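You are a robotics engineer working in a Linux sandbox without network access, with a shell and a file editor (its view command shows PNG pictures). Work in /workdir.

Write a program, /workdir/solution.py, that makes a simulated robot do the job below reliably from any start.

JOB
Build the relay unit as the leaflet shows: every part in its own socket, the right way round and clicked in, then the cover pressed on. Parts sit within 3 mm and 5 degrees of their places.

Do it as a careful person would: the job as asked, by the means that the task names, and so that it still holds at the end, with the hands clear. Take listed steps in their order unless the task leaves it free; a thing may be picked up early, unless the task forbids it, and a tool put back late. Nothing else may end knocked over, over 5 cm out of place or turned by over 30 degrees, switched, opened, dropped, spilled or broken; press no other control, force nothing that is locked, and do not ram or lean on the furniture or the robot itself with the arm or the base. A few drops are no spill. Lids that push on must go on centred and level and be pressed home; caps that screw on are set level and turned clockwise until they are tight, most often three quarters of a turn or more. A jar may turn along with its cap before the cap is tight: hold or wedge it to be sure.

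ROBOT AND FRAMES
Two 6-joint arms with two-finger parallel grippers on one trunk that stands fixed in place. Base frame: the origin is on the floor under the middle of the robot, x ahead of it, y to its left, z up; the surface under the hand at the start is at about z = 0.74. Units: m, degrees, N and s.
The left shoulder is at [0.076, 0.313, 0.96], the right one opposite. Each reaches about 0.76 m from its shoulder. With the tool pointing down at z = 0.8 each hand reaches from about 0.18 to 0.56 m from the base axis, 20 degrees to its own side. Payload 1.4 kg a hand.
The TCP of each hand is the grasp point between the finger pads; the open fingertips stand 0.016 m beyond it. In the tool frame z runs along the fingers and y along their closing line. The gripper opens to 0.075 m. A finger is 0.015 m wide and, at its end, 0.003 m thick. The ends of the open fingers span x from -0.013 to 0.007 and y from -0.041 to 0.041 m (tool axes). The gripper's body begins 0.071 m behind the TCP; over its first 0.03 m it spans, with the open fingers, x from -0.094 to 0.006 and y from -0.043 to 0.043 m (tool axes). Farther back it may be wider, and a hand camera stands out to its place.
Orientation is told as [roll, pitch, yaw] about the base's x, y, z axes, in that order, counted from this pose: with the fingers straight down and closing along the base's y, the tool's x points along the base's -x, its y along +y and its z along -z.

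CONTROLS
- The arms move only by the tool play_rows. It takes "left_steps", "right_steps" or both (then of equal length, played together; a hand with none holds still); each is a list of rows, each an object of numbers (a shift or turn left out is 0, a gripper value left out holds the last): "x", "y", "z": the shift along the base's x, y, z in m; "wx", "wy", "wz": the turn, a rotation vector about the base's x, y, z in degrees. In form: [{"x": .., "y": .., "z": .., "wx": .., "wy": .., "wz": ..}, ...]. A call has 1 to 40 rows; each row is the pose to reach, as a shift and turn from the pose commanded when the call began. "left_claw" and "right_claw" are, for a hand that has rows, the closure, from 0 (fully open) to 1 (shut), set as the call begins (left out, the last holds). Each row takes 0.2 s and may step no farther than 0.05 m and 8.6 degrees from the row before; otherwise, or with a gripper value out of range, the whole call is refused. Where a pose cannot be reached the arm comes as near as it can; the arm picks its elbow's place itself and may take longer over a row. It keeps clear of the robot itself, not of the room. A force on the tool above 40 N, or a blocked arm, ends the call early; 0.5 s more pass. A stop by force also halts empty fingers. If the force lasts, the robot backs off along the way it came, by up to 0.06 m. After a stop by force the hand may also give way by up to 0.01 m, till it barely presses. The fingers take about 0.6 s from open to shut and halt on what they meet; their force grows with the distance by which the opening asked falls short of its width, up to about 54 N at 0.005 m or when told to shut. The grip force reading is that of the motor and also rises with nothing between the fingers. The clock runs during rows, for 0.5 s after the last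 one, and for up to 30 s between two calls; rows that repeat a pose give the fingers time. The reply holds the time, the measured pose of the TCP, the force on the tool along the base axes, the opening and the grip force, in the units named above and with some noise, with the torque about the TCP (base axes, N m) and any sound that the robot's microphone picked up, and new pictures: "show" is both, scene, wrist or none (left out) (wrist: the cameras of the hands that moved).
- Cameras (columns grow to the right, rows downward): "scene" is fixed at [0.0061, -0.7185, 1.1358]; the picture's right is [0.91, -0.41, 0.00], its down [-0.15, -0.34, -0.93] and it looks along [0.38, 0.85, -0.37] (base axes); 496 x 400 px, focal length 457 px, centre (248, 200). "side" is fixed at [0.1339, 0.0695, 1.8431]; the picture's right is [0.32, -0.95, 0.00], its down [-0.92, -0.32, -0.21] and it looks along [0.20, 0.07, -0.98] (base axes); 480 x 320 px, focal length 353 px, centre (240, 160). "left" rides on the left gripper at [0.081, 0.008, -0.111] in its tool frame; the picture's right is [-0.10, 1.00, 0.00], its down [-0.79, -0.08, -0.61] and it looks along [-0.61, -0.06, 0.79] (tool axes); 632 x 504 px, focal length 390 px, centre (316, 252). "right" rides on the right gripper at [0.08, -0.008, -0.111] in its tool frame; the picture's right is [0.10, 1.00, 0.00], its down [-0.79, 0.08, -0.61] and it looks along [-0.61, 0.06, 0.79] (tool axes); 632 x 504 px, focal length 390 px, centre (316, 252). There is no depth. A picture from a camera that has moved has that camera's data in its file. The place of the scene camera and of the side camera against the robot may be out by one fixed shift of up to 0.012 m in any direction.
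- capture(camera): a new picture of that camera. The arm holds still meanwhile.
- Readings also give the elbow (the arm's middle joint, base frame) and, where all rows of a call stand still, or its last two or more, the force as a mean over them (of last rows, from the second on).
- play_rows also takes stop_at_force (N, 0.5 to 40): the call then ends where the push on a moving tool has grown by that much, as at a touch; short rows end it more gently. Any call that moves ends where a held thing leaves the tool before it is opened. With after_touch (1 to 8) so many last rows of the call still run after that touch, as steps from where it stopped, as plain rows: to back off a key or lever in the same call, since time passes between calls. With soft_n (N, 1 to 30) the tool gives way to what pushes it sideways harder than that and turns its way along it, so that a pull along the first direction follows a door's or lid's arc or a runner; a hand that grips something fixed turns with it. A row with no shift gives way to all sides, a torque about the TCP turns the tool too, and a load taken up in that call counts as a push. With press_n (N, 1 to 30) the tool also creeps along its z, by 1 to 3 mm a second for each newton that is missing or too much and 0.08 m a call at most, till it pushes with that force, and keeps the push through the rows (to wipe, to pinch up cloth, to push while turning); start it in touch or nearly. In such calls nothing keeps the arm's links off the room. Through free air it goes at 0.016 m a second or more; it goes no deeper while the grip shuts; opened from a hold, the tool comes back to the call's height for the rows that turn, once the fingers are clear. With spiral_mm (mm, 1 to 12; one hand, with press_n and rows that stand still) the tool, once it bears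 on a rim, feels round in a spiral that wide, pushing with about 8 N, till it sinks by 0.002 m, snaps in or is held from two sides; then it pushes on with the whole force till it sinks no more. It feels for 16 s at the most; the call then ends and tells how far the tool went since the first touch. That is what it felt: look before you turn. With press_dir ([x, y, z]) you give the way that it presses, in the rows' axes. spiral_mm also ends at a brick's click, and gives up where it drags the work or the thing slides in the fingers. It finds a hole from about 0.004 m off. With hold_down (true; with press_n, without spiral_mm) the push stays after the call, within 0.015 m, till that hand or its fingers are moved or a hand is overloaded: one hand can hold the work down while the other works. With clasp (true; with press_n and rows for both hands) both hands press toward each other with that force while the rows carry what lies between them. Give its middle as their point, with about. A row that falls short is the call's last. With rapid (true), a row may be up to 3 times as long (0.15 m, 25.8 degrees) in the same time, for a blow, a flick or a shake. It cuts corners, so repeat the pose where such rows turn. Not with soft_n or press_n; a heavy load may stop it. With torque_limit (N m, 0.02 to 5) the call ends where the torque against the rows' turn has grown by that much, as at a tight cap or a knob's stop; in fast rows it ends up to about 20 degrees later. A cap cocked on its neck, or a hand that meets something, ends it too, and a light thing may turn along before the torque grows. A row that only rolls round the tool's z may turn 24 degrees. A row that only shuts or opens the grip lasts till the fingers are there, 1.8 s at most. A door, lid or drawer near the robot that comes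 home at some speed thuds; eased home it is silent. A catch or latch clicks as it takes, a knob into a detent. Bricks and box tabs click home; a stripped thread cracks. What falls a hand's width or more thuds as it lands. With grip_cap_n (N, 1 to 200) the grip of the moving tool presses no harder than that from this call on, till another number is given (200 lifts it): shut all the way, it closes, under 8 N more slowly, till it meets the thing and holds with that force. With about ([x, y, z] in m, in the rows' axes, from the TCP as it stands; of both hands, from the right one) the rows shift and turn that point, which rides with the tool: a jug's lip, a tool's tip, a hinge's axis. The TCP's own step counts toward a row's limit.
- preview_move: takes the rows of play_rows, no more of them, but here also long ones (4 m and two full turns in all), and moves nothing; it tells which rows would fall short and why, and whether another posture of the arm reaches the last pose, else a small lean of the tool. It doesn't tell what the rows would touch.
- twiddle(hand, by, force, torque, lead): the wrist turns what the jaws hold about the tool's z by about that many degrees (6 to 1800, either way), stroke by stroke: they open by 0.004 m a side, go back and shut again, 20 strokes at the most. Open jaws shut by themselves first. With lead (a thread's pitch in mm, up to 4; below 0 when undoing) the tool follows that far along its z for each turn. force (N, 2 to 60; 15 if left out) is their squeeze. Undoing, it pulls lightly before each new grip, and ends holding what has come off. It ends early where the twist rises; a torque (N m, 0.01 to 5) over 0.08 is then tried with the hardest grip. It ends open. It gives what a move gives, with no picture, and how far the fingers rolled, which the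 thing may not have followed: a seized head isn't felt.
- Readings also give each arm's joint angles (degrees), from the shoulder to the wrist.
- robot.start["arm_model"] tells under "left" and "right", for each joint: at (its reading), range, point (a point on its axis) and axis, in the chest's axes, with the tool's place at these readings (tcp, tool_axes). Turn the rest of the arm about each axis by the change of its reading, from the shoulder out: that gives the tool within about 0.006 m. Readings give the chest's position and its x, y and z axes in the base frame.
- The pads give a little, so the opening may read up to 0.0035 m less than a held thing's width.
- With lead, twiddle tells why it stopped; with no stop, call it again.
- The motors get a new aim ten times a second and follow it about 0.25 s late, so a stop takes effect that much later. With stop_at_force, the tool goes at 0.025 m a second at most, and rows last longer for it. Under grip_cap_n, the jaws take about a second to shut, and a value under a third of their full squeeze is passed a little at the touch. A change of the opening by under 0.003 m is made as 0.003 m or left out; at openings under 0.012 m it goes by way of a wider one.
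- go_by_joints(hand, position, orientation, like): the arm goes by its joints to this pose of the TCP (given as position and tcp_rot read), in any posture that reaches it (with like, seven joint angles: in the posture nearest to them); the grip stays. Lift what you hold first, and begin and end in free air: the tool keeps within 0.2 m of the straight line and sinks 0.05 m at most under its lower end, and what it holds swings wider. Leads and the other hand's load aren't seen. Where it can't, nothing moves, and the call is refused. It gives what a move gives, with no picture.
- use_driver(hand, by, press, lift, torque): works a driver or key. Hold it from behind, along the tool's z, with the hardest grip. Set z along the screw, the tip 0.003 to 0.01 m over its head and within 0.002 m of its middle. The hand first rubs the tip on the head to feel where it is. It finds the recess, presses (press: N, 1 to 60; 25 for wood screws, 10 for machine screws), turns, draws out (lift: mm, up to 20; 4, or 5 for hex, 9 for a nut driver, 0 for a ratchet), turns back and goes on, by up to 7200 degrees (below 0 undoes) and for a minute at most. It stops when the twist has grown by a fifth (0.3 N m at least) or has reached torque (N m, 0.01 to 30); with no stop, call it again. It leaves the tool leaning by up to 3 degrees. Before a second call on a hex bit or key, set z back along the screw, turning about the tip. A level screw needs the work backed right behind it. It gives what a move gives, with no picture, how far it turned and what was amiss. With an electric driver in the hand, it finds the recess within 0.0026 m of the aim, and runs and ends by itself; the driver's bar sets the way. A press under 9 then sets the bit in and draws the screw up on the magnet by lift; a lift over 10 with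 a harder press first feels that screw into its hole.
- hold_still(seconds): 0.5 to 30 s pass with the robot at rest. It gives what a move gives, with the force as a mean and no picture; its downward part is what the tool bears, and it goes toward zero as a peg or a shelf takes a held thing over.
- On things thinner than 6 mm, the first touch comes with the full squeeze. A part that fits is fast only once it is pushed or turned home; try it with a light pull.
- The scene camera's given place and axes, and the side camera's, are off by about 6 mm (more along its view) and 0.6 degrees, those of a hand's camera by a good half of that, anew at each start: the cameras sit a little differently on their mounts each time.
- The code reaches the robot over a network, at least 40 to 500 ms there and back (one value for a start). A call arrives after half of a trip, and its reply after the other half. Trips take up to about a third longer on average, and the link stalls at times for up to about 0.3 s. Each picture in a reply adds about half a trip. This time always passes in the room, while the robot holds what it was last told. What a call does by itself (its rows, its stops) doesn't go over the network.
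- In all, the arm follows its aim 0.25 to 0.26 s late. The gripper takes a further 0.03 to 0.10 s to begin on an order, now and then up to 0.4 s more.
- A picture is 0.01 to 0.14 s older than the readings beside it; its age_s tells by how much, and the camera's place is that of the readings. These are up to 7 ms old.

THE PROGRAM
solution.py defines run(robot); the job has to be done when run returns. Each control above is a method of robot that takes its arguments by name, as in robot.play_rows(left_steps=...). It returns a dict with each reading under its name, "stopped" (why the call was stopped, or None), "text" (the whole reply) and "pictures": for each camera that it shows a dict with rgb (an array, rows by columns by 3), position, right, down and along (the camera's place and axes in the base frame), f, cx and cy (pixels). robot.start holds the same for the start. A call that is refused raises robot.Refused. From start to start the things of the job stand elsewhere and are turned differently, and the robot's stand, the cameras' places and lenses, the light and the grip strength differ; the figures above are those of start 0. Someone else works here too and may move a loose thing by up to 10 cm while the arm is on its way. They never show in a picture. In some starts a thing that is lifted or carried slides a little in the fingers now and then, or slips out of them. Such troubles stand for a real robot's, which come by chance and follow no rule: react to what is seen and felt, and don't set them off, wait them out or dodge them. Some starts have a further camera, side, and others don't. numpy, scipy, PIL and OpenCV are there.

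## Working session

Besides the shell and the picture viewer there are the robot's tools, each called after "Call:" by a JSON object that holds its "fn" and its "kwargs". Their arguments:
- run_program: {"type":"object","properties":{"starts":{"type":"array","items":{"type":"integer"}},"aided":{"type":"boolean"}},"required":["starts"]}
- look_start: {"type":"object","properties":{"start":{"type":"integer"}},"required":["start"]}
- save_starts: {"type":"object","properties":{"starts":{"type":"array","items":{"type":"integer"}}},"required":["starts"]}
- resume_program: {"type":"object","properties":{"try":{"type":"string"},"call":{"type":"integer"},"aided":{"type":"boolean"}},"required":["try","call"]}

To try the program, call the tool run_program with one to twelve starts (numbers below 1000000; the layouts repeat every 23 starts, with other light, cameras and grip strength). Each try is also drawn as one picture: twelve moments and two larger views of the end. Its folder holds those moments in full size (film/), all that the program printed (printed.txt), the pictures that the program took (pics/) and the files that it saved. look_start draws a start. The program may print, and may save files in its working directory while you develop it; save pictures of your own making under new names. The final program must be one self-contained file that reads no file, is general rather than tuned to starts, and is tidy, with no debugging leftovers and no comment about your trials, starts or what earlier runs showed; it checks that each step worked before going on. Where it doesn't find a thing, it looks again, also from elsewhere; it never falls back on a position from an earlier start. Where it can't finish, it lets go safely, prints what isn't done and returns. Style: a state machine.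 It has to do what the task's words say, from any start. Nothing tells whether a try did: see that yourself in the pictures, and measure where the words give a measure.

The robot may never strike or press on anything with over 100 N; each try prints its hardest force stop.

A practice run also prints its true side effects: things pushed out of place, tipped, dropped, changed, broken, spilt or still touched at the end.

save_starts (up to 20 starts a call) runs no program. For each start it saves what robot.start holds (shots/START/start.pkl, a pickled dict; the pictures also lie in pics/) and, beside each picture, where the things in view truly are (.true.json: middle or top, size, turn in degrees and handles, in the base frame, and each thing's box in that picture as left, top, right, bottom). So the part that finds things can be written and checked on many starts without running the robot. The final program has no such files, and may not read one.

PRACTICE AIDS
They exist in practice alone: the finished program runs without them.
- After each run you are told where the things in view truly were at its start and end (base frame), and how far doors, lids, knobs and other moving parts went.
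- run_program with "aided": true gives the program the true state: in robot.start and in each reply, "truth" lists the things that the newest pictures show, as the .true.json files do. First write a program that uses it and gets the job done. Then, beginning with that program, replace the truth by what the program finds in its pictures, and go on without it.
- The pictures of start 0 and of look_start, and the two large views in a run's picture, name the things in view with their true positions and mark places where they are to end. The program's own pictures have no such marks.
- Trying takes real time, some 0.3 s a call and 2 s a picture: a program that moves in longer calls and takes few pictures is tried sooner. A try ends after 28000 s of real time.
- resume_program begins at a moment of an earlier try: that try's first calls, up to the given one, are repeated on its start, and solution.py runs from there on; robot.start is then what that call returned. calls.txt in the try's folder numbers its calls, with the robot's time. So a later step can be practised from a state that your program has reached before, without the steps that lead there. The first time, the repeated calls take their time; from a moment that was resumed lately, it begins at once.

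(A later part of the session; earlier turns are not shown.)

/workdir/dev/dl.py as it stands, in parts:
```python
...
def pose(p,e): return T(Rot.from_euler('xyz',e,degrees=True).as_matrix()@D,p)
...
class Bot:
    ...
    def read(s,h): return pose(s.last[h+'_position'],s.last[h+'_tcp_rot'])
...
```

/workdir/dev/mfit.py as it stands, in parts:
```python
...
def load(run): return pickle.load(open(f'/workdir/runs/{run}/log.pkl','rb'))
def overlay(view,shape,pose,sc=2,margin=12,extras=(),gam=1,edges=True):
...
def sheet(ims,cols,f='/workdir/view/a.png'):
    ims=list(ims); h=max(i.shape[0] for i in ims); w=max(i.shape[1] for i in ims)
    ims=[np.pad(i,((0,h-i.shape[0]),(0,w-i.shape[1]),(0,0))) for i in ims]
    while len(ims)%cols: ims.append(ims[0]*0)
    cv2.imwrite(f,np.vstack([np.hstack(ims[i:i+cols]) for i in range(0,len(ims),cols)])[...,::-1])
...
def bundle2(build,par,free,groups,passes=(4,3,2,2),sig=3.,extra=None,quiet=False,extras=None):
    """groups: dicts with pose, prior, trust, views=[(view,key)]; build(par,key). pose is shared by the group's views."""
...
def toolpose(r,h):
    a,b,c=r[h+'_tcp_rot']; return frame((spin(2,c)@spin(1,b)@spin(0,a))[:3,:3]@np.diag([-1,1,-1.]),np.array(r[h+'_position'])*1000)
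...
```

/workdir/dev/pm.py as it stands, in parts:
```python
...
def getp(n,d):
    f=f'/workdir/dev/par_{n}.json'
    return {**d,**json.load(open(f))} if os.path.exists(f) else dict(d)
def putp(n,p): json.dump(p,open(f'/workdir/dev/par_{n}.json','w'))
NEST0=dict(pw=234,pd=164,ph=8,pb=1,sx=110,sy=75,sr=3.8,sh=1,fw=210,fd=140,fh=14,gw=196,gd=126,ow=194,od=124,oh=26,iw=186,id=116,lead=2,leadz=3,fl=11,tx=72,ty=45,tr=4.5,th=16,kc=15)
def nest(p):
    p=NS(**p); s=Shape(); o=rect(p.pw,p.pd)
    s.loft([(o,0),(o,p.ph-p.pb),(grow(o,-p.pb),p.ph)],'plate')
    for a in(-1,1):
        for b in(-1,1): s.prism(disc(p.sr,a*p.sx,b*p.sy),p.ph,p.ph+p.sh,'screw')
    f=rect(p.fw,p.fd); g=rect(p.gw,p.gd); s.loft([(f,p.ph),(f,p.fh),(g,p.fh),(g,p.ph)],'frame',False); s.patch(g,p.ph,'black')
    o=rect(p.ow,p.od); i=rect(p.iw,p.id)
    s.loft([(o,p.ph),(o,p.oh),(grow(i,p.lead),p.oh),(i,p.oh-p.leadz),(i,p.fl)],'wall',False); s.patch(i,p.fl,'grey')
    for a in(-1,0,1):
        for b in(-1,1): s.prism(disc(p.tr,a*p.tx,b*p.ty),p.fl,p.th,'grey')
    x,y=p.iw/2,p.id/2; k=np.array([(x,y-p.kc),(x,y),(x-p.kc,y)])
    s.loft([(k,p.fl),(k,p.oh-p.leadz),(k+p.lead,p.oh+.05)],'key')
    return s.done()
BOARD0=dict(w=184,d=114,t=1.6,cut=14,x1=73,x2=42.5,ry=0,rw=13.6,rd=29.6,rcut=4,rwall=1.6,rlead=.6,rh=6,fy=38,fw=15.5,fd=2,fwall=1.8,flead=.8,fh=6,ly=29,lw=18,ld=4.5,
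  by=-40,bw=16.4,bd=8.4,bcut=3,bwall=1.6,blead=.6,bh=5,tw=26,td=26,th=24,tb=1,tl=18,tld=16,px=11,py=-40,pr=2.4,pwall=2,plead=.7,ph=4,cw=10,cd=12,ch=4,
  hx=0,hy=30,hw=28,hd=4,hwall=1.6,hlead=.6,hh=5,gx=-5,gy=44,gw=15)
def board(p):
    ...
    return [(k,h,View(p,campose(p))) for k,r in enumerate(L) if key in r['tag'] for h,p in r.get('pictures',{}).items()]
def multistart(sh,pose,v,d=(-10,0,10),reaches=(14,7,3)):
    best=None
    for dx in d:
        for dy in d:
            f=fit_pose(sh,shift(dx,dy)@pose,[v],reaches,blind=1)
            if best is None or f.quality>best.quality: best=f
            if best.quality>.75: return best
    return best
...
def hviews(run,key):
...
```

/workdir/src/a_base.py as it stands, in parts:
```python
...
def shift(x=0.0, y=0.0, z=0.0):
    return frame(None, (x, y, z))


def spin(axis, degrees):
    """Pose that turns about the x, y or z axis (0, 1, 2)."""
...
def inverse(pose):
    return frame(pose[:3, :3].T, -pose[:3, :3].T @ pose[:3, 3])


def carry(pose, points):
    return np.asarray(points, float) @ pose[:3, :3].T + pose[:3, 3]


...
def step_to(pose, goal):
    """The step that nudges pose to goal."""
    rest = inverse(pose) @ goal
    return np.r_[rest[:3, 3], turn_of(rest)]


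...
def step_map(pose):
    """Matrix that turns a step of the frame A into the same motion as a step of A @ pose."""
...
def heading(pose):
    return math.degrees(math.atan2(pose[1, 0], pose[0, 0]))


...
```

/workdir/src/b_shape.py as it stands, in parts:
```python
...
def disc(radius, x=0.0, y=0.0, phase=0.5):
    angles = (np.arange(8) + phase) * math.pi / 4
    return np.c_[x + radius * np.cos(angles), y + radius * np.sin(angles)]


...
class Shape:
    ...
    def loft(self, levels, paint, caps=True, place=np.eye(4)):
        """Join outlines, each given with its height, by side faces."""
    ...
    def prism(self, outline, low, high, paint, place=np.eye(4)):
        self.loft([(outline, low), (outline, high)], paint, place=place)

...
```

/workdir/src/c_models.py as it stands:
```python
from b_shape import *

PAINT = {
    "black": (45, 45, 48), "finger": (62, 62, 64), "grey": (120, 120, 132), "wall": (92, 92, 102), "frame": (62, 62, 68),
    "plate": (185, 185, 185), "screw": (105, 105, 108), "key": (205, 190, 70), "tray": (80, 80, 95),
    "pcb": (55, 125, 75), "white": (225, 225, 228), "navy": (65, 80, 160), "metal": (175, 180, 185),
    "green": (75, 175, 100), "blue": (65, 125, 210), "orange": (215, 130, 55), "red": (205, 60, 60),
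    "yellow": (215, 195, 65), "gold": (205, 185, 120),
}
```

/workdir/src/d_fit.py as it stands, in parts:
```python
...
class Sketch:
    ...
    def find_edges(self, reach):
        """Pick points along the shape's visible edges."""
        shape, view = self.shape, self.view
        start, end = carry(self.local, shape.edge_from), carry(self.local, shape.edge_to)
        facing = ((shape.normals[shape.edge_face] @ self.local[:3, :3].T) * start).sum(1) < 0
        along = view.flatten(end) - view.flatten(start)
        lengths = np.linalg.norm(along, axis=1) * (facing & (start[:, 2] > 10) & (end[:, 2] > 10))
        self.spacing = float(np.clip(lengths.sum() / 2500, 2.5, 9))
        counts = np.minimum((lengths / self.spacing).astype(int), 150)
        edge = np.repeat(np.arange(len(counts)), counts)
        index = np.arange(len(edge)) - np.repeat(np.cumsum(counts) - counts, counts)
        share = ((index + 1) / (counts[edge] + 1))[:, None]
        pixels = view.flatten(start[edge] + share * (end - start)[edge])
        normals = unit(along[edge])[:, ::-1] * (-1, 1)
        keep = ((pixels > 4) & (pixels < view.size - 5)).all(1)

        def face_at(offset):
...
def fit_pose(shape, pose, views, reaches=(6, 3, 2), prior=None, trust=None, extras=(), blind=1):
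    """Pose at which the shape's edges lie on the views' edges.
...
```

View /workdir/view/a.png

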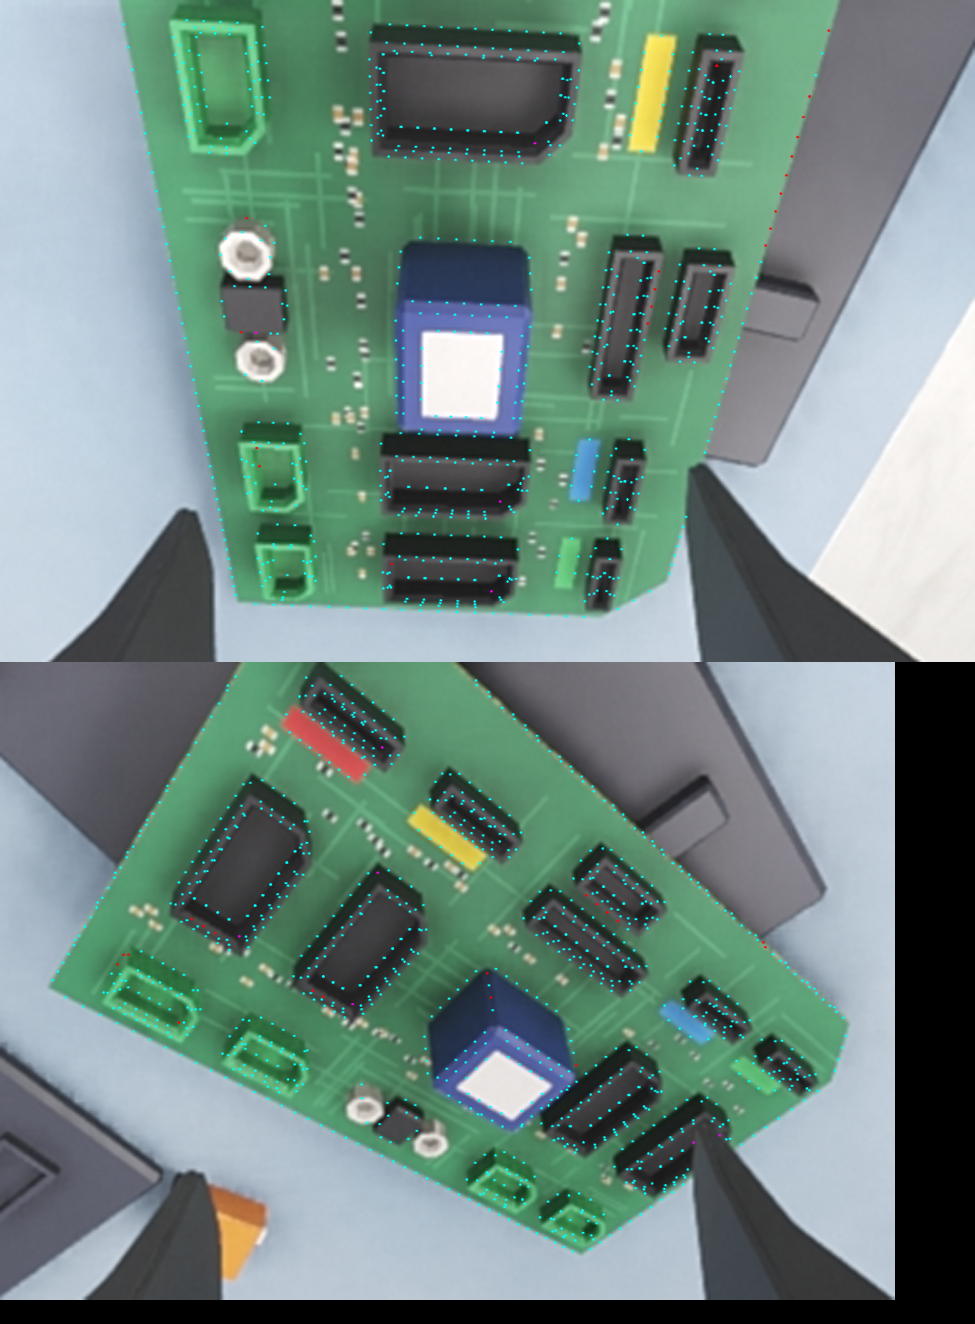

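```bash
cd /workdir/dev; cat > t5.py <<'E'
from pm import *
P=pickle.load(open('pb.pkl','rb')); par=getp('board',BOARD0)
for s in (1,4,8):
    G=[dict(views=[(v,0)],pose=P[s,v.k][0]) for v in hviews(f'007_start{s}','relay board')]
    print(s,{g['views'][0][0].hand for g in G}); bundle2(lambda p,k:board(p),par,[],G,(2,),extra=1)
par=getp('nest',NEST0); sh=nest(par); P={}
for s,c in ((1,(435,10)),(4,(485,0)),(8,(440,50))):
    V=hviews(f'007_start{s}','nest')
    fs=[multistart(sh,shift(*c,740)@spin(2,-90+a),V[1],(-15,0,15)) for a in(-8,0,8)]; f=max(fs,key=lambda f:f.quality)
    p0=shift(*f.pose[:2,3],740)@spin(2,heading(f.pose)); print(s,f.quality,f.pose[:3,3],heading(f.pose))
    for v in V:
        f=multistart(sh,p0,v,(0,-10,10)); P[s,v.k,v.hand]=f.pose,f.quality
    print(np.array([P[s,v.k,v.hand][1] for v in V]))
pickle.dump(P,open('pn.pkl','wb'))
V.sort(key=lambda v:-P[s,v.k,v.hand][1])
sheet([overlay(v,sh,P[s,v.k,v.hand][0],2)[:700,:1300] for v in V[:2]],1)
E
time python t5.py
```

```text
1 {'left'}
 | rms px 0.24 q 0.83 lens df% k1% dcx dcy [-0.13  0.18  0.04 -0.83] ± [0.17 0.15 0.27 0.76]
4 {'left'}
 | rms px 0.26 q 0.83 lens df% k1% dcx dcy [-0.1   0.09 -0.09  0.17] ± [0.15 0.09 0.22 0.61]
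8 {'left'}
 | rms px 0.30 q 0.83 lens df% k1% dcx dcy [-0.67 -0.07  0.19 -0.59] ± [0.15 0.12 0.26 0.7 ]
1 0.7576143830525338 [430.43   5.55 746.49] -90.64794869153808
[0.76 0.76 0.77 0.77 0.81 0.8  0.76 0.82 0.8  0.78 0.79 0.77 0.71 0.73 0.7  0.74 0.72 0.79 0.66 0.68 0.71 0.68 0.72 0.79 0.66 0.74 0.69 0.78 0.73 0.74 0.74 0.67 0.77
 0.66 0.76 0.72 0.67 0.74 0.73 0.75 0.61 0.71 0.77 0.72 0.74 0.76 0.77 0.74 0.75 0.79 0.81 0.76 0.78 0.74 0.79 0.73 0.8  0.75 0.78 0.68]
4 0.5936369745354808 [480.56   3.26 739.46] -93.74059550909372
[0.8  0.77 0.79 0.77 0.8  0.81 0.76 0.79 0.79 0.72 0.78 0.73 0.79 0.8  0.76 0.75 0.68 0.74 0.75 0.8  0.78 0.71 0.78 0.73 0.75 0.71 0.72 0.66 0.51 0.75 0.79 0.71 0.78
 0.77 0.79 0.76 0.79 0.74 0.78 0.65]
8 0.7496244184912011 [438.11  50.37 750.98] -92.68109368486962
[0.81 0.78 0.65 0.8  0.76 0.72 0.73 0.74 0.62 0.77 0.62 0.72 0.62 0.7  0.74 0.73 0.66 0.8  0.67 0.7  0.79 0.67 0.61 0.61 0.79 0.59 0.72 0.67 0.6  0.7  0.58 0.7  0.77
 0.66 0.76 0.68 0.75 0.77 0.8  0.79]
real	0m52.928s
user	0m52.527s
sys	0m0.444s
```

View /workdir/view/a.png

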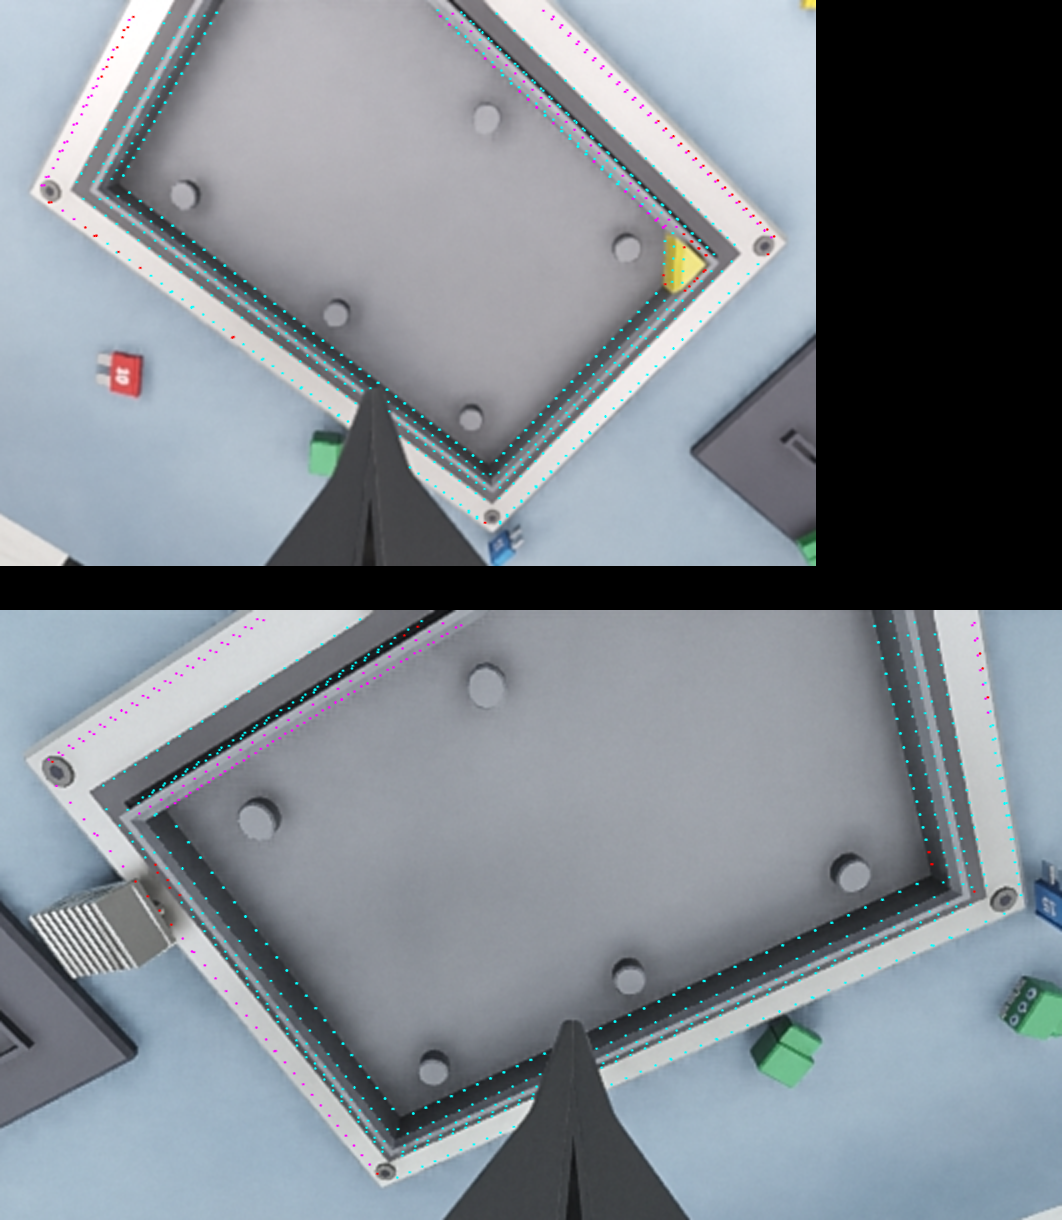

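```bash
cd /workdir/dev; python - <<'E'
s=open('../src/d_fit.py').read()
s=s.replace("counts = np.minimum((lengths / self.spacing).astype(int), 150)","counts = np.clip((lengths / self.spacing).astype(int), lengths > 3, 150)")
open('../src/d_fit.py','w').write(s)
E
cat > t6.py <<'E'
from pm import *
P=pickle.load(open('pn.pkl','rb')); G=[]
for s in (1,4,8):
    for v in hviews(f'007_start{s}','nest')[::(3 if s==1 else 2)]:
        G.append(dict(views=[(v,0)],pose=P[s,v.k,v.hand][0],name=(s,v.k,v.hand)))
par=dict(NEST0,pw=241,pd=171,sx=113,sy=78,iw=185.2); free=[k for k in par if k not in('iw',)]
par=bundle2(lambda p,k:nest(p),par,free,G,(8,6,4,3,2),sig=2.)
par=bundle2(lambda p,k:nest(p),par,free,G,(3,2),sig=2.)
putp('nest',par)
sh=nest(par); G.sort(key=lambda g:-g['q'])
sheet([overlay(g['views'][0][0],sh,g['pose'],2)[:700,:1300] for g in (G[0],G[-8])],1)
E
time python t6.py
```

```text
pw=240.49 pd=170.31 ph=7.62 pb=1.77 sx=112.52 sy=77.36 sr=4.14 sh=1.21 fw=209.61 fd=139.37 fh=16.53 gw=197.35 gd=126.94 ow=192.78 od=122.68 oh=27.64 id=115.05 lead=1.96 leadz=2.26 fl=11.96 tx=70.28 ty=44.21 tr=5.14 th=18.85 kc=13.98 | rms px 0.26 q 0.82 
pw=240.49 pd=170.35 ph=7.64 pb=1.78 sx=112.52 sy=77.35 sr=4.15 sh=1.18 fw=209.61 fd=139.37 fh=16.54 gw=197.38 gd=127.01 ow=192.78 od=122.67 oh=27.65 id=115.05 lead=1.96 leadz=2.26 fl=11.96 tx=70.28 ty=44.20 tr=5.14 th=18.84 kc=13.95 | rms px 0.26 q 0.82 
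real	0m11.685s
user	0m11.490s
sys	0m0.284s
```

View /workdir/view/a.png

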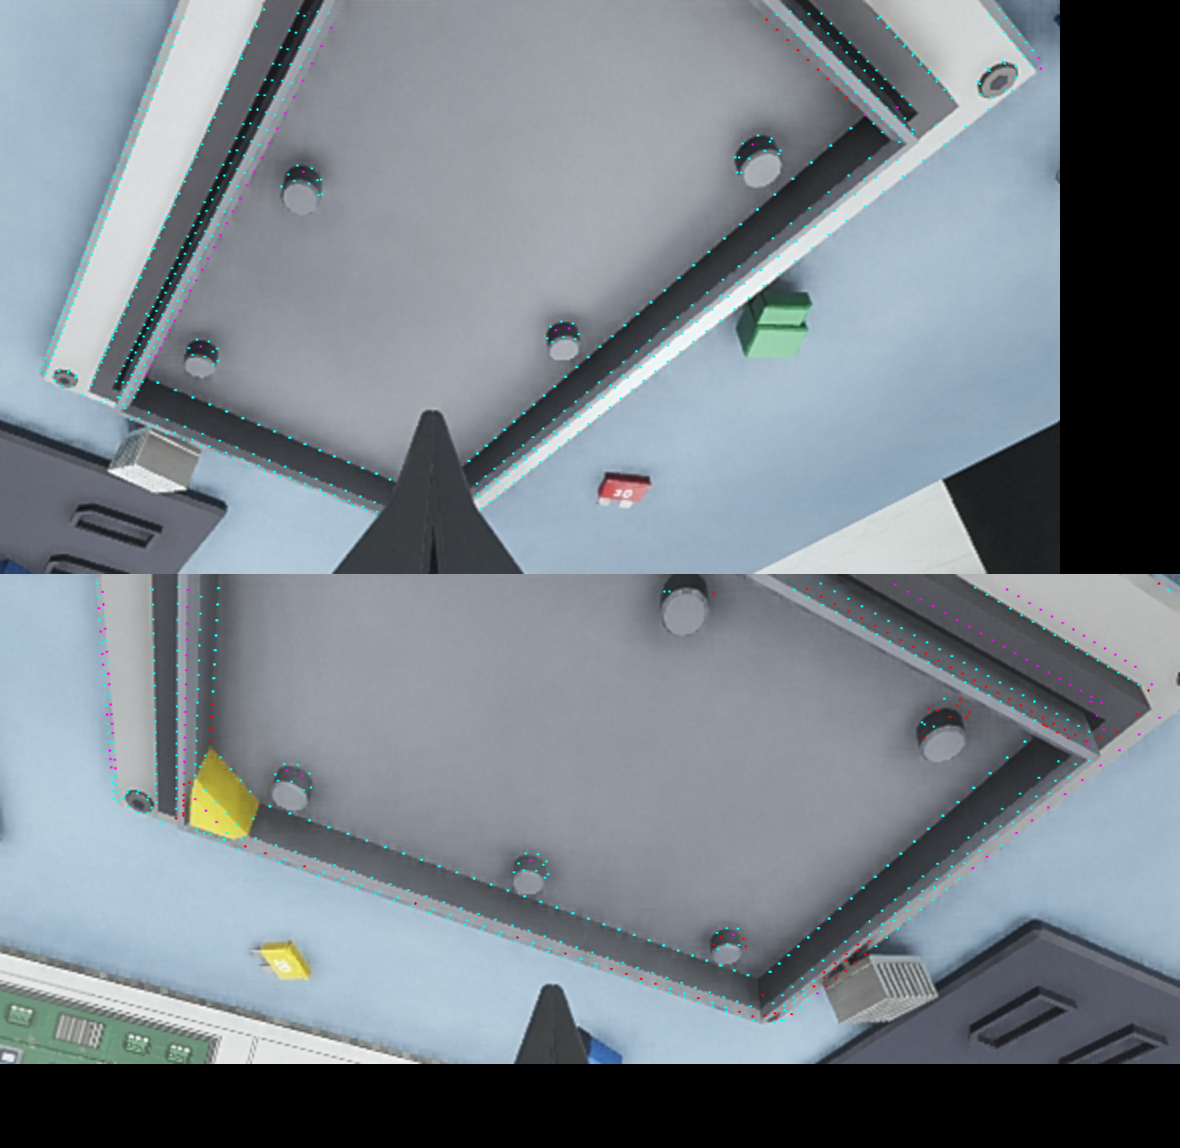

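```bash
cd /workdir/dev; python - <<'E'
s=open('pm.py').read()
s=s.replace("s.prism(disc(p.tr,a*p.tx,b*p.ty),p.fl,p.th,'grey')","s.prism(disc(p.tr,a*p.tx,b*p.ty),p.fl,p.th,'post')")
s=s.replace("s.loft([(k,p.fl),(k,p.oh-p.leadz),(k+p.lead,p.oh+.05)],'key')","k2=np.array([(x+p.ko,y-p.kt),(x+p.ko,y+p.ko),(x-p.kt,y+p.ko)]); s.loft([(k-.05,p.fl),(k-.05,p.oh-p.kz),(k2,p.oh+.05)],'key')")
s=s.replace("kc=15)","kc=15,kt=12,ko=.5,kz=3)")
s=s.replace("if best.quality>.75: return best","if best.quality>good: return best").replace("reaches=(14,7,3)):","reaches=(14,7,3),good=.75):")
open('pm.py','w').write(s)
s=open('../src/c_models.py').read()
s=s.replace('"gold"','"post": (125, 125, 137), "gold"'); open('../src/c_models.py','w').write(s)
E
cat > t6.py <<'E'
from pm import *
par=getp('nest',NEST0); par.update(tx=70,ty=44); sh=nest(par); P={}; G=[]
for s,c in ((1,(432,7,-90.6)),(4,(481,3,-93.7)),(8,(438,50,-92.7))):
    for v in hviews(f'007_start{s}','nest'):
        p0=shift(c[0],c[1],740)@spin(2,c[2]); best=None
        for d in [(0,0,0),(0,0,10),(8,0,0),(-8,0,0),(0,8,0),(0,-8,0),(0,0,-10)]:
            f=fit_pose(sh,p0@shift(*d),[v],(14,7,3,2))
            if best is None or f.quality>best.quality: best=f
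            if f.quality>.84: break
        G.append(dict(views=[(v,0)],pose=best.pose,name=(s,v.k,v.hand),q=best.quality))
print(np.array([g['q'] for g in G]))
free=[k for k in par if k not in('tx','ty')]
par=bundle2(lambda p,k:nest(p),par,free,[g for g in G if g['q']>.8][::2],(3,2,2),sig=2.)
putp('nest',par); bundle2(lambda p,k:nest(p),par,[],G,(3,2))
pickle.dump({g['name']:(g['pose'],g['q'],g['info'],g['views'][0][0].pose,g['views'][0][0].mount,g['views'][0][0].rec) for g in G},open('pn.pkl','wb'))
sh=nest(par); G.sort(key=lambda g:-g['q']); print(np.array([g['q'] for g in G]))
sheet([overlay(g['views'][0][0],sh,g['pose'],1)[:700,:1300] for g in G[-4:]],2)
E
time python t6.py
```

```text
[0.9  0.88 0.88 0.9  0.89 0.9  0.88 0.9  0.86 0.89 0.84 0.83 0.81 0.83 0.78 0.84 0.82 0.86 0.86 0.82 0.83 0.83 0.88 0.86 0.79 0.9  0.79 0.9  0.82 0.88 0.87 0.75 0.9
 0.82 0.88 0.78 0.84 0.86 0.79 0.85 0.82 0.86 0.86 0.81 0.87 0.86 0.88 0.82 0.83 0.88 0.9  0.87 0.9  0.88 0.89 0.89 0.89 0.89 0.9  0.88 0.91 0.89 0.9  0.85 0.89 0.87
 0.87 0.85 0.83 0.79 0.85 0.85 0.85 0.87 0.86 0.86 0.57 0.89 0.87 0.9  0.89 0.85 0.89 0.84 0.85 0.74 0.85 0.74 0.58 0.86 0.86 0.82 0.88 0.87 0.86 0.84 0.87 0.88 0.89
 0.88 0.9  0.89 0.66 0.89 0.9  0.87 0.88 0.76 0.76 0.85 0.76 0.83 0.63 0.71 0.87 0.86 0.8  0.91 0.82 0.89 0.9  0.86 0.76 0.63 0.74 0.45 0.73 0.74 0.7  0.85 0.68 0.84
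 0.87 0.78 0.88 0.88 0.9  0.89 0.9  0.56]
pw=239.75 pd=169.90 ph=7.59 pb=1.90 sx=112.09 sy=77.06 sr=4.17 sh=1.24 fw=208.76 fd=138.71 fh=16.54 gw=196.57 gd=126.50 ow=192.03 od=122.07 oh=27.61 iw=184.49 id=114.55 lead=1.93 leadz=2.30 fl=11.99 tr=5.10 th=18.74 kc=13.90 kt=11.10 ko=0.46 kz=2.83 | rms px 0.21 q 0.87 
 | rms px 0.24 q 0.84 
[0.91 0.91 0.91 0.91 0.9  0.9  0.9  0.9  0.9  0.9  0.9  0.9  0.9  0.9  0.9  0.9  0.9  0.9  0.9  0.9  0.9  0.9  0.9  0.9  0.9  0.89 0.89 0.89 0.89 0.89 0.89 0.89 0.89
 0.89 0.89 0.89 0.89 0.89 0.88 0.88 0.88 0.88 0.88 0.88 0.88 0.88 0.88 0.88 0.88 0.88 0.88 0.88 0.88 0.87 0.87 0.87 0.87 0.87 0.87 0.87 0.87 0.87 0.87 0.86 0.86 0.86
 0.86 0.86 0.86 0.86 0.86 0.86 0.86 0.86 0.86 0.86 0.86 0.85 0.85 0.85 0.85 0.85 0.85 0.85 0.85 0.85 0.85 0.85 0.85 0.85 0.84 0.84 0.84 0.84 0.83 0.83 0.83 0.83 0.83
 0.83 0.82 0.82 0.82 0.82 0.82 0.82 0.82 0.81 0.81 0.81 0.81 0.81 0.8  0.8  0.8  0.8  0.79 0.78 0.78 0.78 0.78 0.77 0.77 0.75 0.75 0.74 0.74 0.72 0.72 0.72 0.7  0.69
 0.66 0.64 0.62 0.61 0.58 0.58 0.55 0.45]
real	0m47.042s
user	0m46.548s
sys	0m0.588s
```

View /workdir/view/a.png

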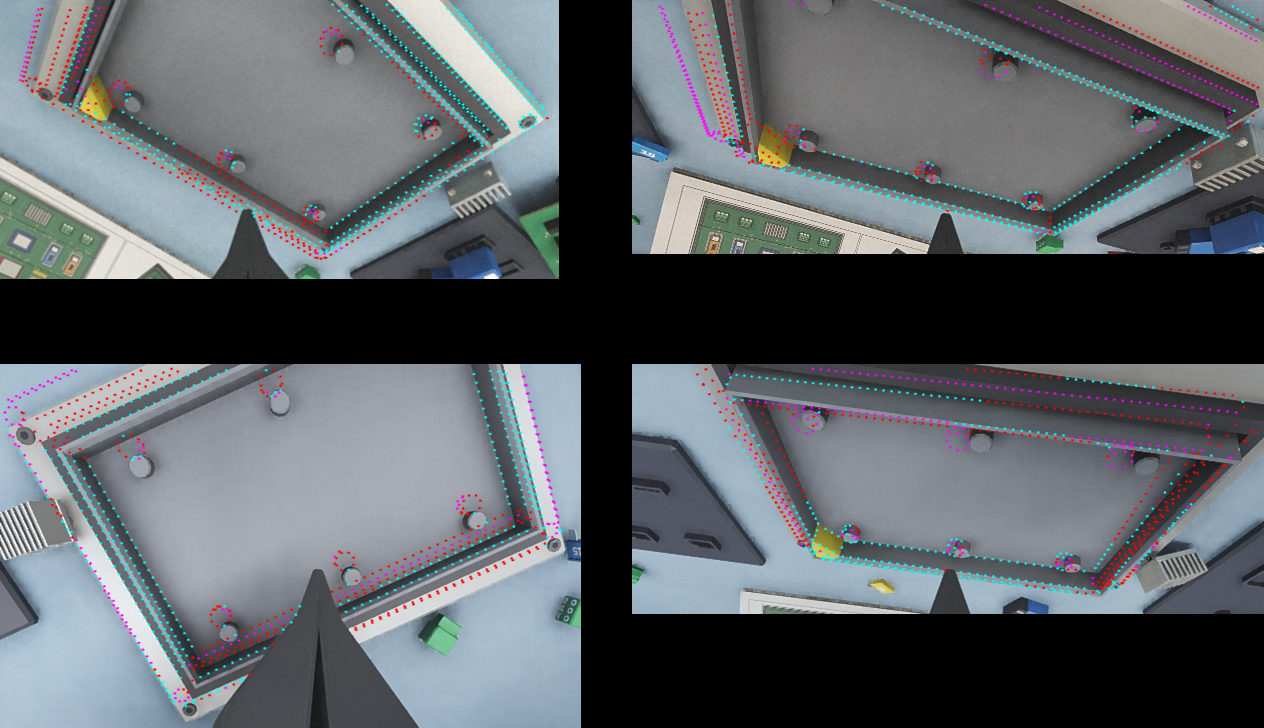

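```bash
cd /workdir/dev; cat > kin.py <<'E'
from pm import *
from scipy.optimize import least_squares
def uq(h,j): s=SIDE[h]; return np.array([-s*j[0],j[1],j[3],j[4],s*(j[5]-90),-s*j[6]],float)
def chain(h,q):
    A=[shift(60,300*SIDE[h],960)@spin(2,q[0])]; A.append(A[-1]@shift(20)@spin(1,q[1])); A.append(A[-1]@shift(0,0,264)@spin(1,q[2])); A.append(A[-1]@shift(-60,0,245)@spin(1,q[3]))
    A.append(A[-1]@shift(0,0,74)@spin(0,-q[4])); A.append(A[-1]@spin(2,q[5])); A.append(A[-1]@shift(44,0,166.3)); return A
AX=[(2,1),(1,1),(1,1),(1,1),(0,-1),(2,1)]
def jac(h,q):
    "step of the tool (own axes) per degree"
    A=chain(h,q); J=[]
    for i,(ax,sg) in enumerate(AX):
        e=np.zeros(6); e[3+ax]=sg*math.pi/180; J.append(step_map(inverse(A[i])@A[-1])@e)
    return np.array(J).T
def torque(h,q):
    A=chain(h,q); masses=[(1,(0,0,132),1.2),(2,(-50,0,125),1.0),(3,(0,0,60),.45),(4,(0,0,10),.4),(5,(0,0,70),.7)]; out=np.zeros(6)
    for k,c,m in masses:
        p=carry(A[k],c)
        for i in range(k+1):
            ax,sg=AX[i]; out[i]+=sg*A[i][:3,ax]@np.cross((p-A[i][:3,3])/1000,[0,0,-9.81*m])
    return out
E
cat > t7.py <<'E'
from kin import *
P=pickle.load(open('pn.pkl','rb'))
for s in (1,4,8):
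  for h in SIDE:
    D=[v for k,v in P.items() if k[0]==s and k[2]==h and v[1]>.78]
    N0=shift(*np.mean([d[0][:2,3] for d in D],0),740)@spin(2,np.mean([heading(d[0]) for d in D]))
    print(s,h,len(D),N0[:3,3],heading(N0))
    if s==1:
      for pose,q,info,cam,m,rec in D[:30]:
        T=toolpose(rec,h); true=N0@inverse(pose)@T; e=step_to(T,true); qq=uq(h,rec[h+'_joint angles'])
        print('  q',qq.round(0),'tool err',(e*[1,1,1,57.3,57.3,57.3]).round(1),'dq',np.linalg.solve(jac(h,qq),e).round(1), (step_to(T,chain(h,qq)[-1])*[1,1,1,57.3,57.3,57.3]).round(1)[:3])
E
python t7.py
```

```text
1 left 30 [432.73   4.77 740.  ] -90.57160748238572
  q [-50.  45.  52.  82.  11.  93.] tool err [-1.7 -4.7  3.9 -1.8  0.1 -0.5] dq [-0.1 -4.4  8.6 -6.1  0.  -0.3] [-0.1  0.2 -0.3]
  q [-41.  49.  49.  82.  -2.  99.] tool err [ 0.7 -3.9  3.5 -1.9  0.6 -0. ] dq [ 0.  -4.6  9.1 -6.5  0.3 -0.1] [ 0.2 -0.1 -0.4]
  q [-38.  50.  62.  70. -14.  99.] tool err [ 1.7 -3.4  3.8 -1.5  0.6  0.5] dq [ 0.  -2.9  6.2 -4.9  0.4  0.1] [-0.5 -0.2  0.3]
  q [-57.  60.  49.  78.  23.  72.] tool err [-2.7 -5.9  5.1 -1.8 -0.6 -0.9] dq [-0.2 -4.7 10.  -7.3 -0.  -0.3] [ 0.2  0.3 -0.2]
  q [-27.  54.  50.  80. -26. 100.] tool err [ 5.7 -2.6  1.8 -1.6  0.5  0.7] dq [ 0.5 -3.3  7.  -5.2  0.2  0.5] [-0.  -0.2  0. ]
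  q [-46.  54.  48.  78.   3.  74.] tool err [ 0.3 -4.5  4.7 -1.7 -0.3 -0. ] dq [-0.1 -4.5  9.4 -6.6  0.1 -0.1] [0.5 0.1 0.1]
  q [-18.  41.  68.  70. -33.  89.] tool err [ 6.8 -1.4 -1.1 -1.5  0.1  0.9] dq [ 0.8 -2.2  4.3 -3.4  0.1  0.8] [-0.   0.1  0.3]
  q [-39.  48.  60.  67.  -9.  65.] tool err [ 2.9 -3.6  3.2 -1.5 -0.5  0.4] dq [-0.  -3.2  6.6 -5.   0.2  0.1] [ 0.4  0.5 -0.2]
  q [-36.  42.  79.  45. -16.  47.] tool err [ 4.7 -3.   1.2 -1.2 -0.8  0.7] dq [ 0.1 -2.4  4.9 -4.   0.2  0.3] [-0.  -0.1 -0.1]
  q [-42.  62.  34.  81.  -2.  39.] tool err [ 5.5 -2.5  4.7 -1.1 -1.3 -0.1] dq [  0.1  -8.2  17.  -10.4   0.    0. ] [0.4 0.3 0.3]
  q [-27.  13. 114.  24. -20.  32.] tool err [ 4.8 -1.3 -2.9 -0.6 -1.4  0.9] dq [ 0.4 -2.1  3.3 -2.6 -0.4  0.8] [-0.1  0.   0.1]
  q [-35.  25.  92.  44.  -6.  16.] tool err [ 6.1 -0.3 -0.5 -0.5 -1.8  0.3] dq [ 0.2 -2.8  4.8 -3.9 -0.1  0.3] [-0.3 -0.3 -0.5]
  q [-38.  46.  61.  64.  -1.   7.] tool err [ 6.1  0.5  3.  -0.1 -1.8 -0.1] dq [ 0.2 -3.7  7.4 -5.4 -0.1  0.1] [ 0.1 -0.4 -0.1]
  q [-39.  31.  93.  34.   4. -11.] tool err [ 5.8  1.3 -0.   0.4 -1.8 -0.1] dq [ 0.  -2.5  4.8 -4.2 -0.1  0.1] [-0.5  0.3  0.1]
  q [-39.  35.  67.  67.   3. -14.] tool err [ 6.4 -1.2  2.2  0.5 -1.8  0.1] dq [-0.4 -3.6  6.6 -4.9  0.1 -0.1] [-0.   0.1 -0.1]
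  q [-47.  11. 115.  24.  17. -27.] tool err [ 6.3  1.1 -2.2  1.1 -1.6 -0.3] dq [-0.3 -2.5  4.1 -3.6 -0.1  0. ] [ 0.3 -0.1 -0. ]
  q [-36.  59.  49.  67.   3. -29.] tool err [ 5.3  1.8  3.7  1.  -1.7 -0.1] dq [-0.1 -4.9 10.1 -7.1 -0.  -0.1] [ 0.4 -0.3 -0.1]
  q [-42.  38.  77.  55.  13. -48.] tool err [ 6.   2.1  2.3  1.5 -1.3 -0.4] dq [-0.3 -3.   6.  -4.9  0.1 -0.3] [ 0.4 -0.2  0.3]
  q [-49.  33.  96.  33.  29. -56.] tool err [ 6.   3.1  0.3  1.5 -1.1 -0.9] dq [-0.4 -2.2  4.9 -4.7  0.2 -0.3] [ 0.1  0.1 -0.3]
  q [-34.  58.  50.  69.   5. -52.] tool err [ 3.4  3.1  3.9  1.5 -1.2 -0.2] dq [-0.1 -4.6  9.5 -6.9  0.  -0.1] [0.4 0.  0.1]
  q [-42.  46.  65.  64.  17. -75.] tool err [ 4.1  2.9  3.2  1.9 -0.4 -0.6] dq [-0.2 -3.1  6.5 -5.3 -0.1 -0.3] [-0.   0.2  0.3]
  q [-32.  56.  42.  81.   2. -70.] tool err [ 2.3  2.9  3.8  1.9 -0.7 -0.2] dq [-0.1 -5.6 11.3 -7.7  0.  -0.2] [0.2 0.2 0.2]
  q [-26.  64.  38.  81.  -9. -68.] tool err [ 0.3  3.4  3.5  1.8 -0.9  0.2] dq [-0.  -6.2 12.6 -8.4  0.2 -0.1] [-0.  -0.  -0.2]
  q [-55.  50.  54.  80.  32. -98.] tool err [ 8.3  3.7  2.9  1.9 -0.1 -1.1] dq [-0.8 -3.9  8.5 -6.3  0.3 -1. ] [-0.1 -0.1  0.1]
  q [-36.  51.  62.  66.  10. -86.] tool err [ 1.8  2.8  3.4  2.2 -0.3 -0.5] dq [-0.2 -3.4  7.1 -5.8  0.1 -0.3] [ 0.2 -0.2  0.2]
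  q [-20.  64.  49.  75. -22. -72.] tool err [-1.6  2.9  2.1  1.8 -1.   0.7] dq [ 0.1 -3.9  7.8 -6.   0.4 -0.1] [ 0.3 -0.2  0. ]
  q [ -42.   58.   48.   80.   19. -110.] tool err [ 4.8  3.6  5.1  2.1  0.5 -0.7] dq [-0.5 -4.5  9.9 -7.5  0.2 -0.5] [-0.3  0.2  0. ]
  q [-23.  47.  71.  62. -16. -91.] tool err [-1.2  2.5  1.1  1.9 -0.3  0.4] dq [ 0.  -2.5  4.7 -4.2  0.3 -0.1] [0.3 0.3 0.3]
  q [ -38.   51.   51.   80.    8. -108.] tool err [ 2.6  3.1  3.3  2.   0.6 -0.4] dq [-0.4 -4.1  8.3 -6.2  0.1 -0.5] [0.2 0.3 0.4]
  q [ -28.   46.   70.   63.   -4. -100.] tool err [-1.2  1.8  2.   2.1  0.2 -0.1] dq [ 0.  -2.7  5.3 -4.7  0.2 -0.2] [-0.1 -0.2  0.3]
1 right 29 [436.4    6.42 740.  ] -88.29420475505765
  q [29. 48. 67. 64.  6. 99.] tool err [2.4 6.2 4.7 1.4 0.4 0.3] dq [ 0.   3.4 -5.   2.9  0.6  0.1] [ 0.4 -0.5 -0.1]
  q [21. 54. 59. 70. 24. 83.] tool err [1.1 7.9 3.4 1.4 0.5 0.7] dq [ 0.3  4.1 -6.7  4.1  0.4  0.4] [-0.3 -0.1  0.1]
  q [ 38.  54.  49.  78.  -8. 101.] tool err [1.9 4.9 5.5 1.1 0.5 0.1] dq [-0.2  3.4 -4.9  2.5  0.7 -0. ] [-0.5  0.  -0.1]
  q [26. 57. 53. 72. 14. 82.] tool err [1.4 6.7 4.6 1.4 0.6 0.5] dq [ 0.3  4.3 -6.9  4.1  0.4  0.5] [-0.3 -0.   0. ]
  q [ 42.  53.  47.  80. -10.  84.] tool err [ 0.9  3.4  6.1  1.   1.  -0.1] dq [-0.3  2.9 -3.9  2.   0.9 -0.1] [-0.2 -0.1 -0.2]
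  q [33. 61. 39. 80. -0. 73.] tool err [-1.1  5.2  4.8  0.9  1.   0.3] dq [-0.2  4.9 -8.2  4.4  0.7  0.1] [-0.5  0.  -0.1]
  q [ 53.  48.  64.  67. -32.  86.] tool err [ 2.   1.5  8.6  0.4  0.9 -0.3] dq [-0.6  1.3 -0.5 -0.6  0.9 -0.7] [-0.6  0.1 -0.1]
  q [ 49.  43.  54.  79. -16.  73.] tool err [ 2.1  1.8  6.9  0.6  1.  -0.2] dq [-0.2  1.6 -1.1  0.4  0.8 -0.2] [-0.3 -0.1  0.3]
  q [ 55.  29.  80.  60. -25.  65.] tool err [ 1.5 -1.3  8.5  0.1  1.3 -0.3] dq [-0.9  0.7  0.7 -1.   1.3 -0.9] [ 0.5 -0.2  0.2]
  q [37. 66. 34. 76. -2. 34.] tool err [-2.3  0.8  5.6 -0.   1.5  0.3] dq [-0.4  4.6 -7.7  4.3  0.9 -0.1] [ 0.1  0.5 -0.6]
  q [ 56.  14. 108.  35. -25.  45.] tool err [ 2.1 -2.7  8.6 -0.5  1.5 -0.4] dq [-1.3  0.9  0.5 -1.1  1.9 -1.3] [-0.2  0.1  0.2]
  q [ 44.  33.  86.  42. -12.  33.] tool err [ 1.  -0.1  7.4 -0.4  1.5 -0. ] dq [-0.6  1.7 -1.2  0.5  1.3 -0.4] [ 0.4 -0.   0.1]
  q [40. 44. 52. 76. -1. 10.] tool err [-1.1  0.7  5.7 -0.6  1.7  0. ] dq [-0.3  2.7 -3.5  2.3  0.9 -0.2] [ 0.1 -0.1  0.1]
  q [ 40.  20. 112.  16.  -3.   5.] tool err [ 2.7 -1.8  8.1 -1.3  1.4  0.1] dq [-0.9  2.  -1.2  0.5  1.9 -0.6] [ 0.2 -0.4 -0.2]
  q [40. 25. 92. 43. -1.  3.] tool err [ 0.9 -0.6  6.5 -1.1  1.4 -0.1] dq [-0.6  1.8 -1.4  0.9  1.4 -0.6] [-0.2 -0.1  0. ]
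  q [ 40.  58.  38.  79.   2. -26.] tool err [ 1.1 -3.3  5.9 -1.4  1.1  0.3] dq [-0.6  3.8 -5.8  3.7  0.9 -0.4] [0.  0.2 0.7]
  q [ 33.  27.  84.  52.  11. -33.] tool err [ 0.6 -4.2  5.7 -1.8  1.   0.5] dq [-0.8  2.7 -3.   2.2  1.2 -0.6] [-0.5  0.  -0.2]
  q [ 27.  19. 111.  23.  23. -38.] tool err [ 2.  -3.8  6.6 -2.   0.7  0.7] dq [-0.7  2.9 -2.9  2.2  1.4 -0.8] [-0.2 -0.6 -0.2]
  q [ 22.  32.  87.  51.  31. -70.] tool err [ 1.3 -5.3  5.  -2.1  0.1  0.9] dq [-0.3  3.6 -4.6  3.5  0.7 -0.6] [-0.   0.2  0.1]
  q [ 38.  50.  50.  76.   6. -55.] tool err [ 1.6 -3.8  5.6 -2.   0.3  0.3] dq [-0.7  3.8 -5.5  3.6  0.9 -0.6] [-0.2 -0.   0. ]
  q [ 29.  37.  62.  72.  19. -66.] tool err [ 3.3 -5.6  5.1 -2.1 -0.1  0.9] dq [-0.8  3.9 -5.2  3.6  1.  -0.6] [-0.2  0.   0.3]
  q [ 36.  51.  55.  71.  14. -78.] tool err [ 5.  -3.5  4.9 -1.7 -0.2  0.7] dq [-0.7  3.5 -5.   3.4  0.6 -0.4] [ 0.3 -0.1 -0.3]
  q [ 23.  51.  57.  74.  34. -94.] tool err [ 4.  -6.4  3.2 -1.5 -0.4  1.1] dq [-0.2  4.7 -7.3  4.6  0.3 -0.2] [-0.5 -0.4 -0.4]
  q [ 47.  60.  45.  74.   1. -70.] tool err [ 3.2 -2.2  6.6 -1.7 -0.2  0.1] dq [-0.7  3.2 -4.6  3.   0.7 -0.6] [ 0.  -0.2  0.4]
  q [ 52.  62.  41.  80. -12. -76.] tool err [ 2.7 -1.9  8.  -1.3 -0.4  0. ] dq [-0.8  2.6 -3.5  2.   0.7 -0.5] [-0.2 -0.1 -0.1]
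  q [  36.   58.   44.   82.   19. -104.] tool err [ 5.3 -3.8  4.2 -1.4 -0.5  0.6] dq [-0.4  4.7 -7.6  4.5  0.1 -0.3] [-0.1  0.1  0.1]
  q [ 59.  57.  62.  65. -24. -82.] tool err [ 3.2 -0.9  9.7 -1.  -0.5 -0.2] dq [-1.   1.4 -1.1  0.2  0.6 -0.9] [0.4 0.2 0.3]
  q [  43.   52.   60.   69.    7. -102.] tool err [ 5.6 -1.7  6.3 -1.4 -0.6  0.3] dq [-0.6  3.1 -4.1  2.6  0.3 -0.5] [0.3 0.4 0.3]
  q [ 48.  51.  66.  63.  -3. -98.] tool err [ 5.6 -1.   7.4 -1.3 -0.7  0.2] dq [-0.9  2.4 -2.9  1.8  0.5 -0.6] [-0.2  0.3 -0.3]
4 left 18 [478.52   5.15 740.  ] -93.17010460998065
4 right 17 [485.7    5.63 740.  ] -91.50829458705437
8 left 15 [437.22  43.   740.  ] -92.31569627427571
8 right 11 [436.06  58.02 740.  ] -93.61097837614435
```

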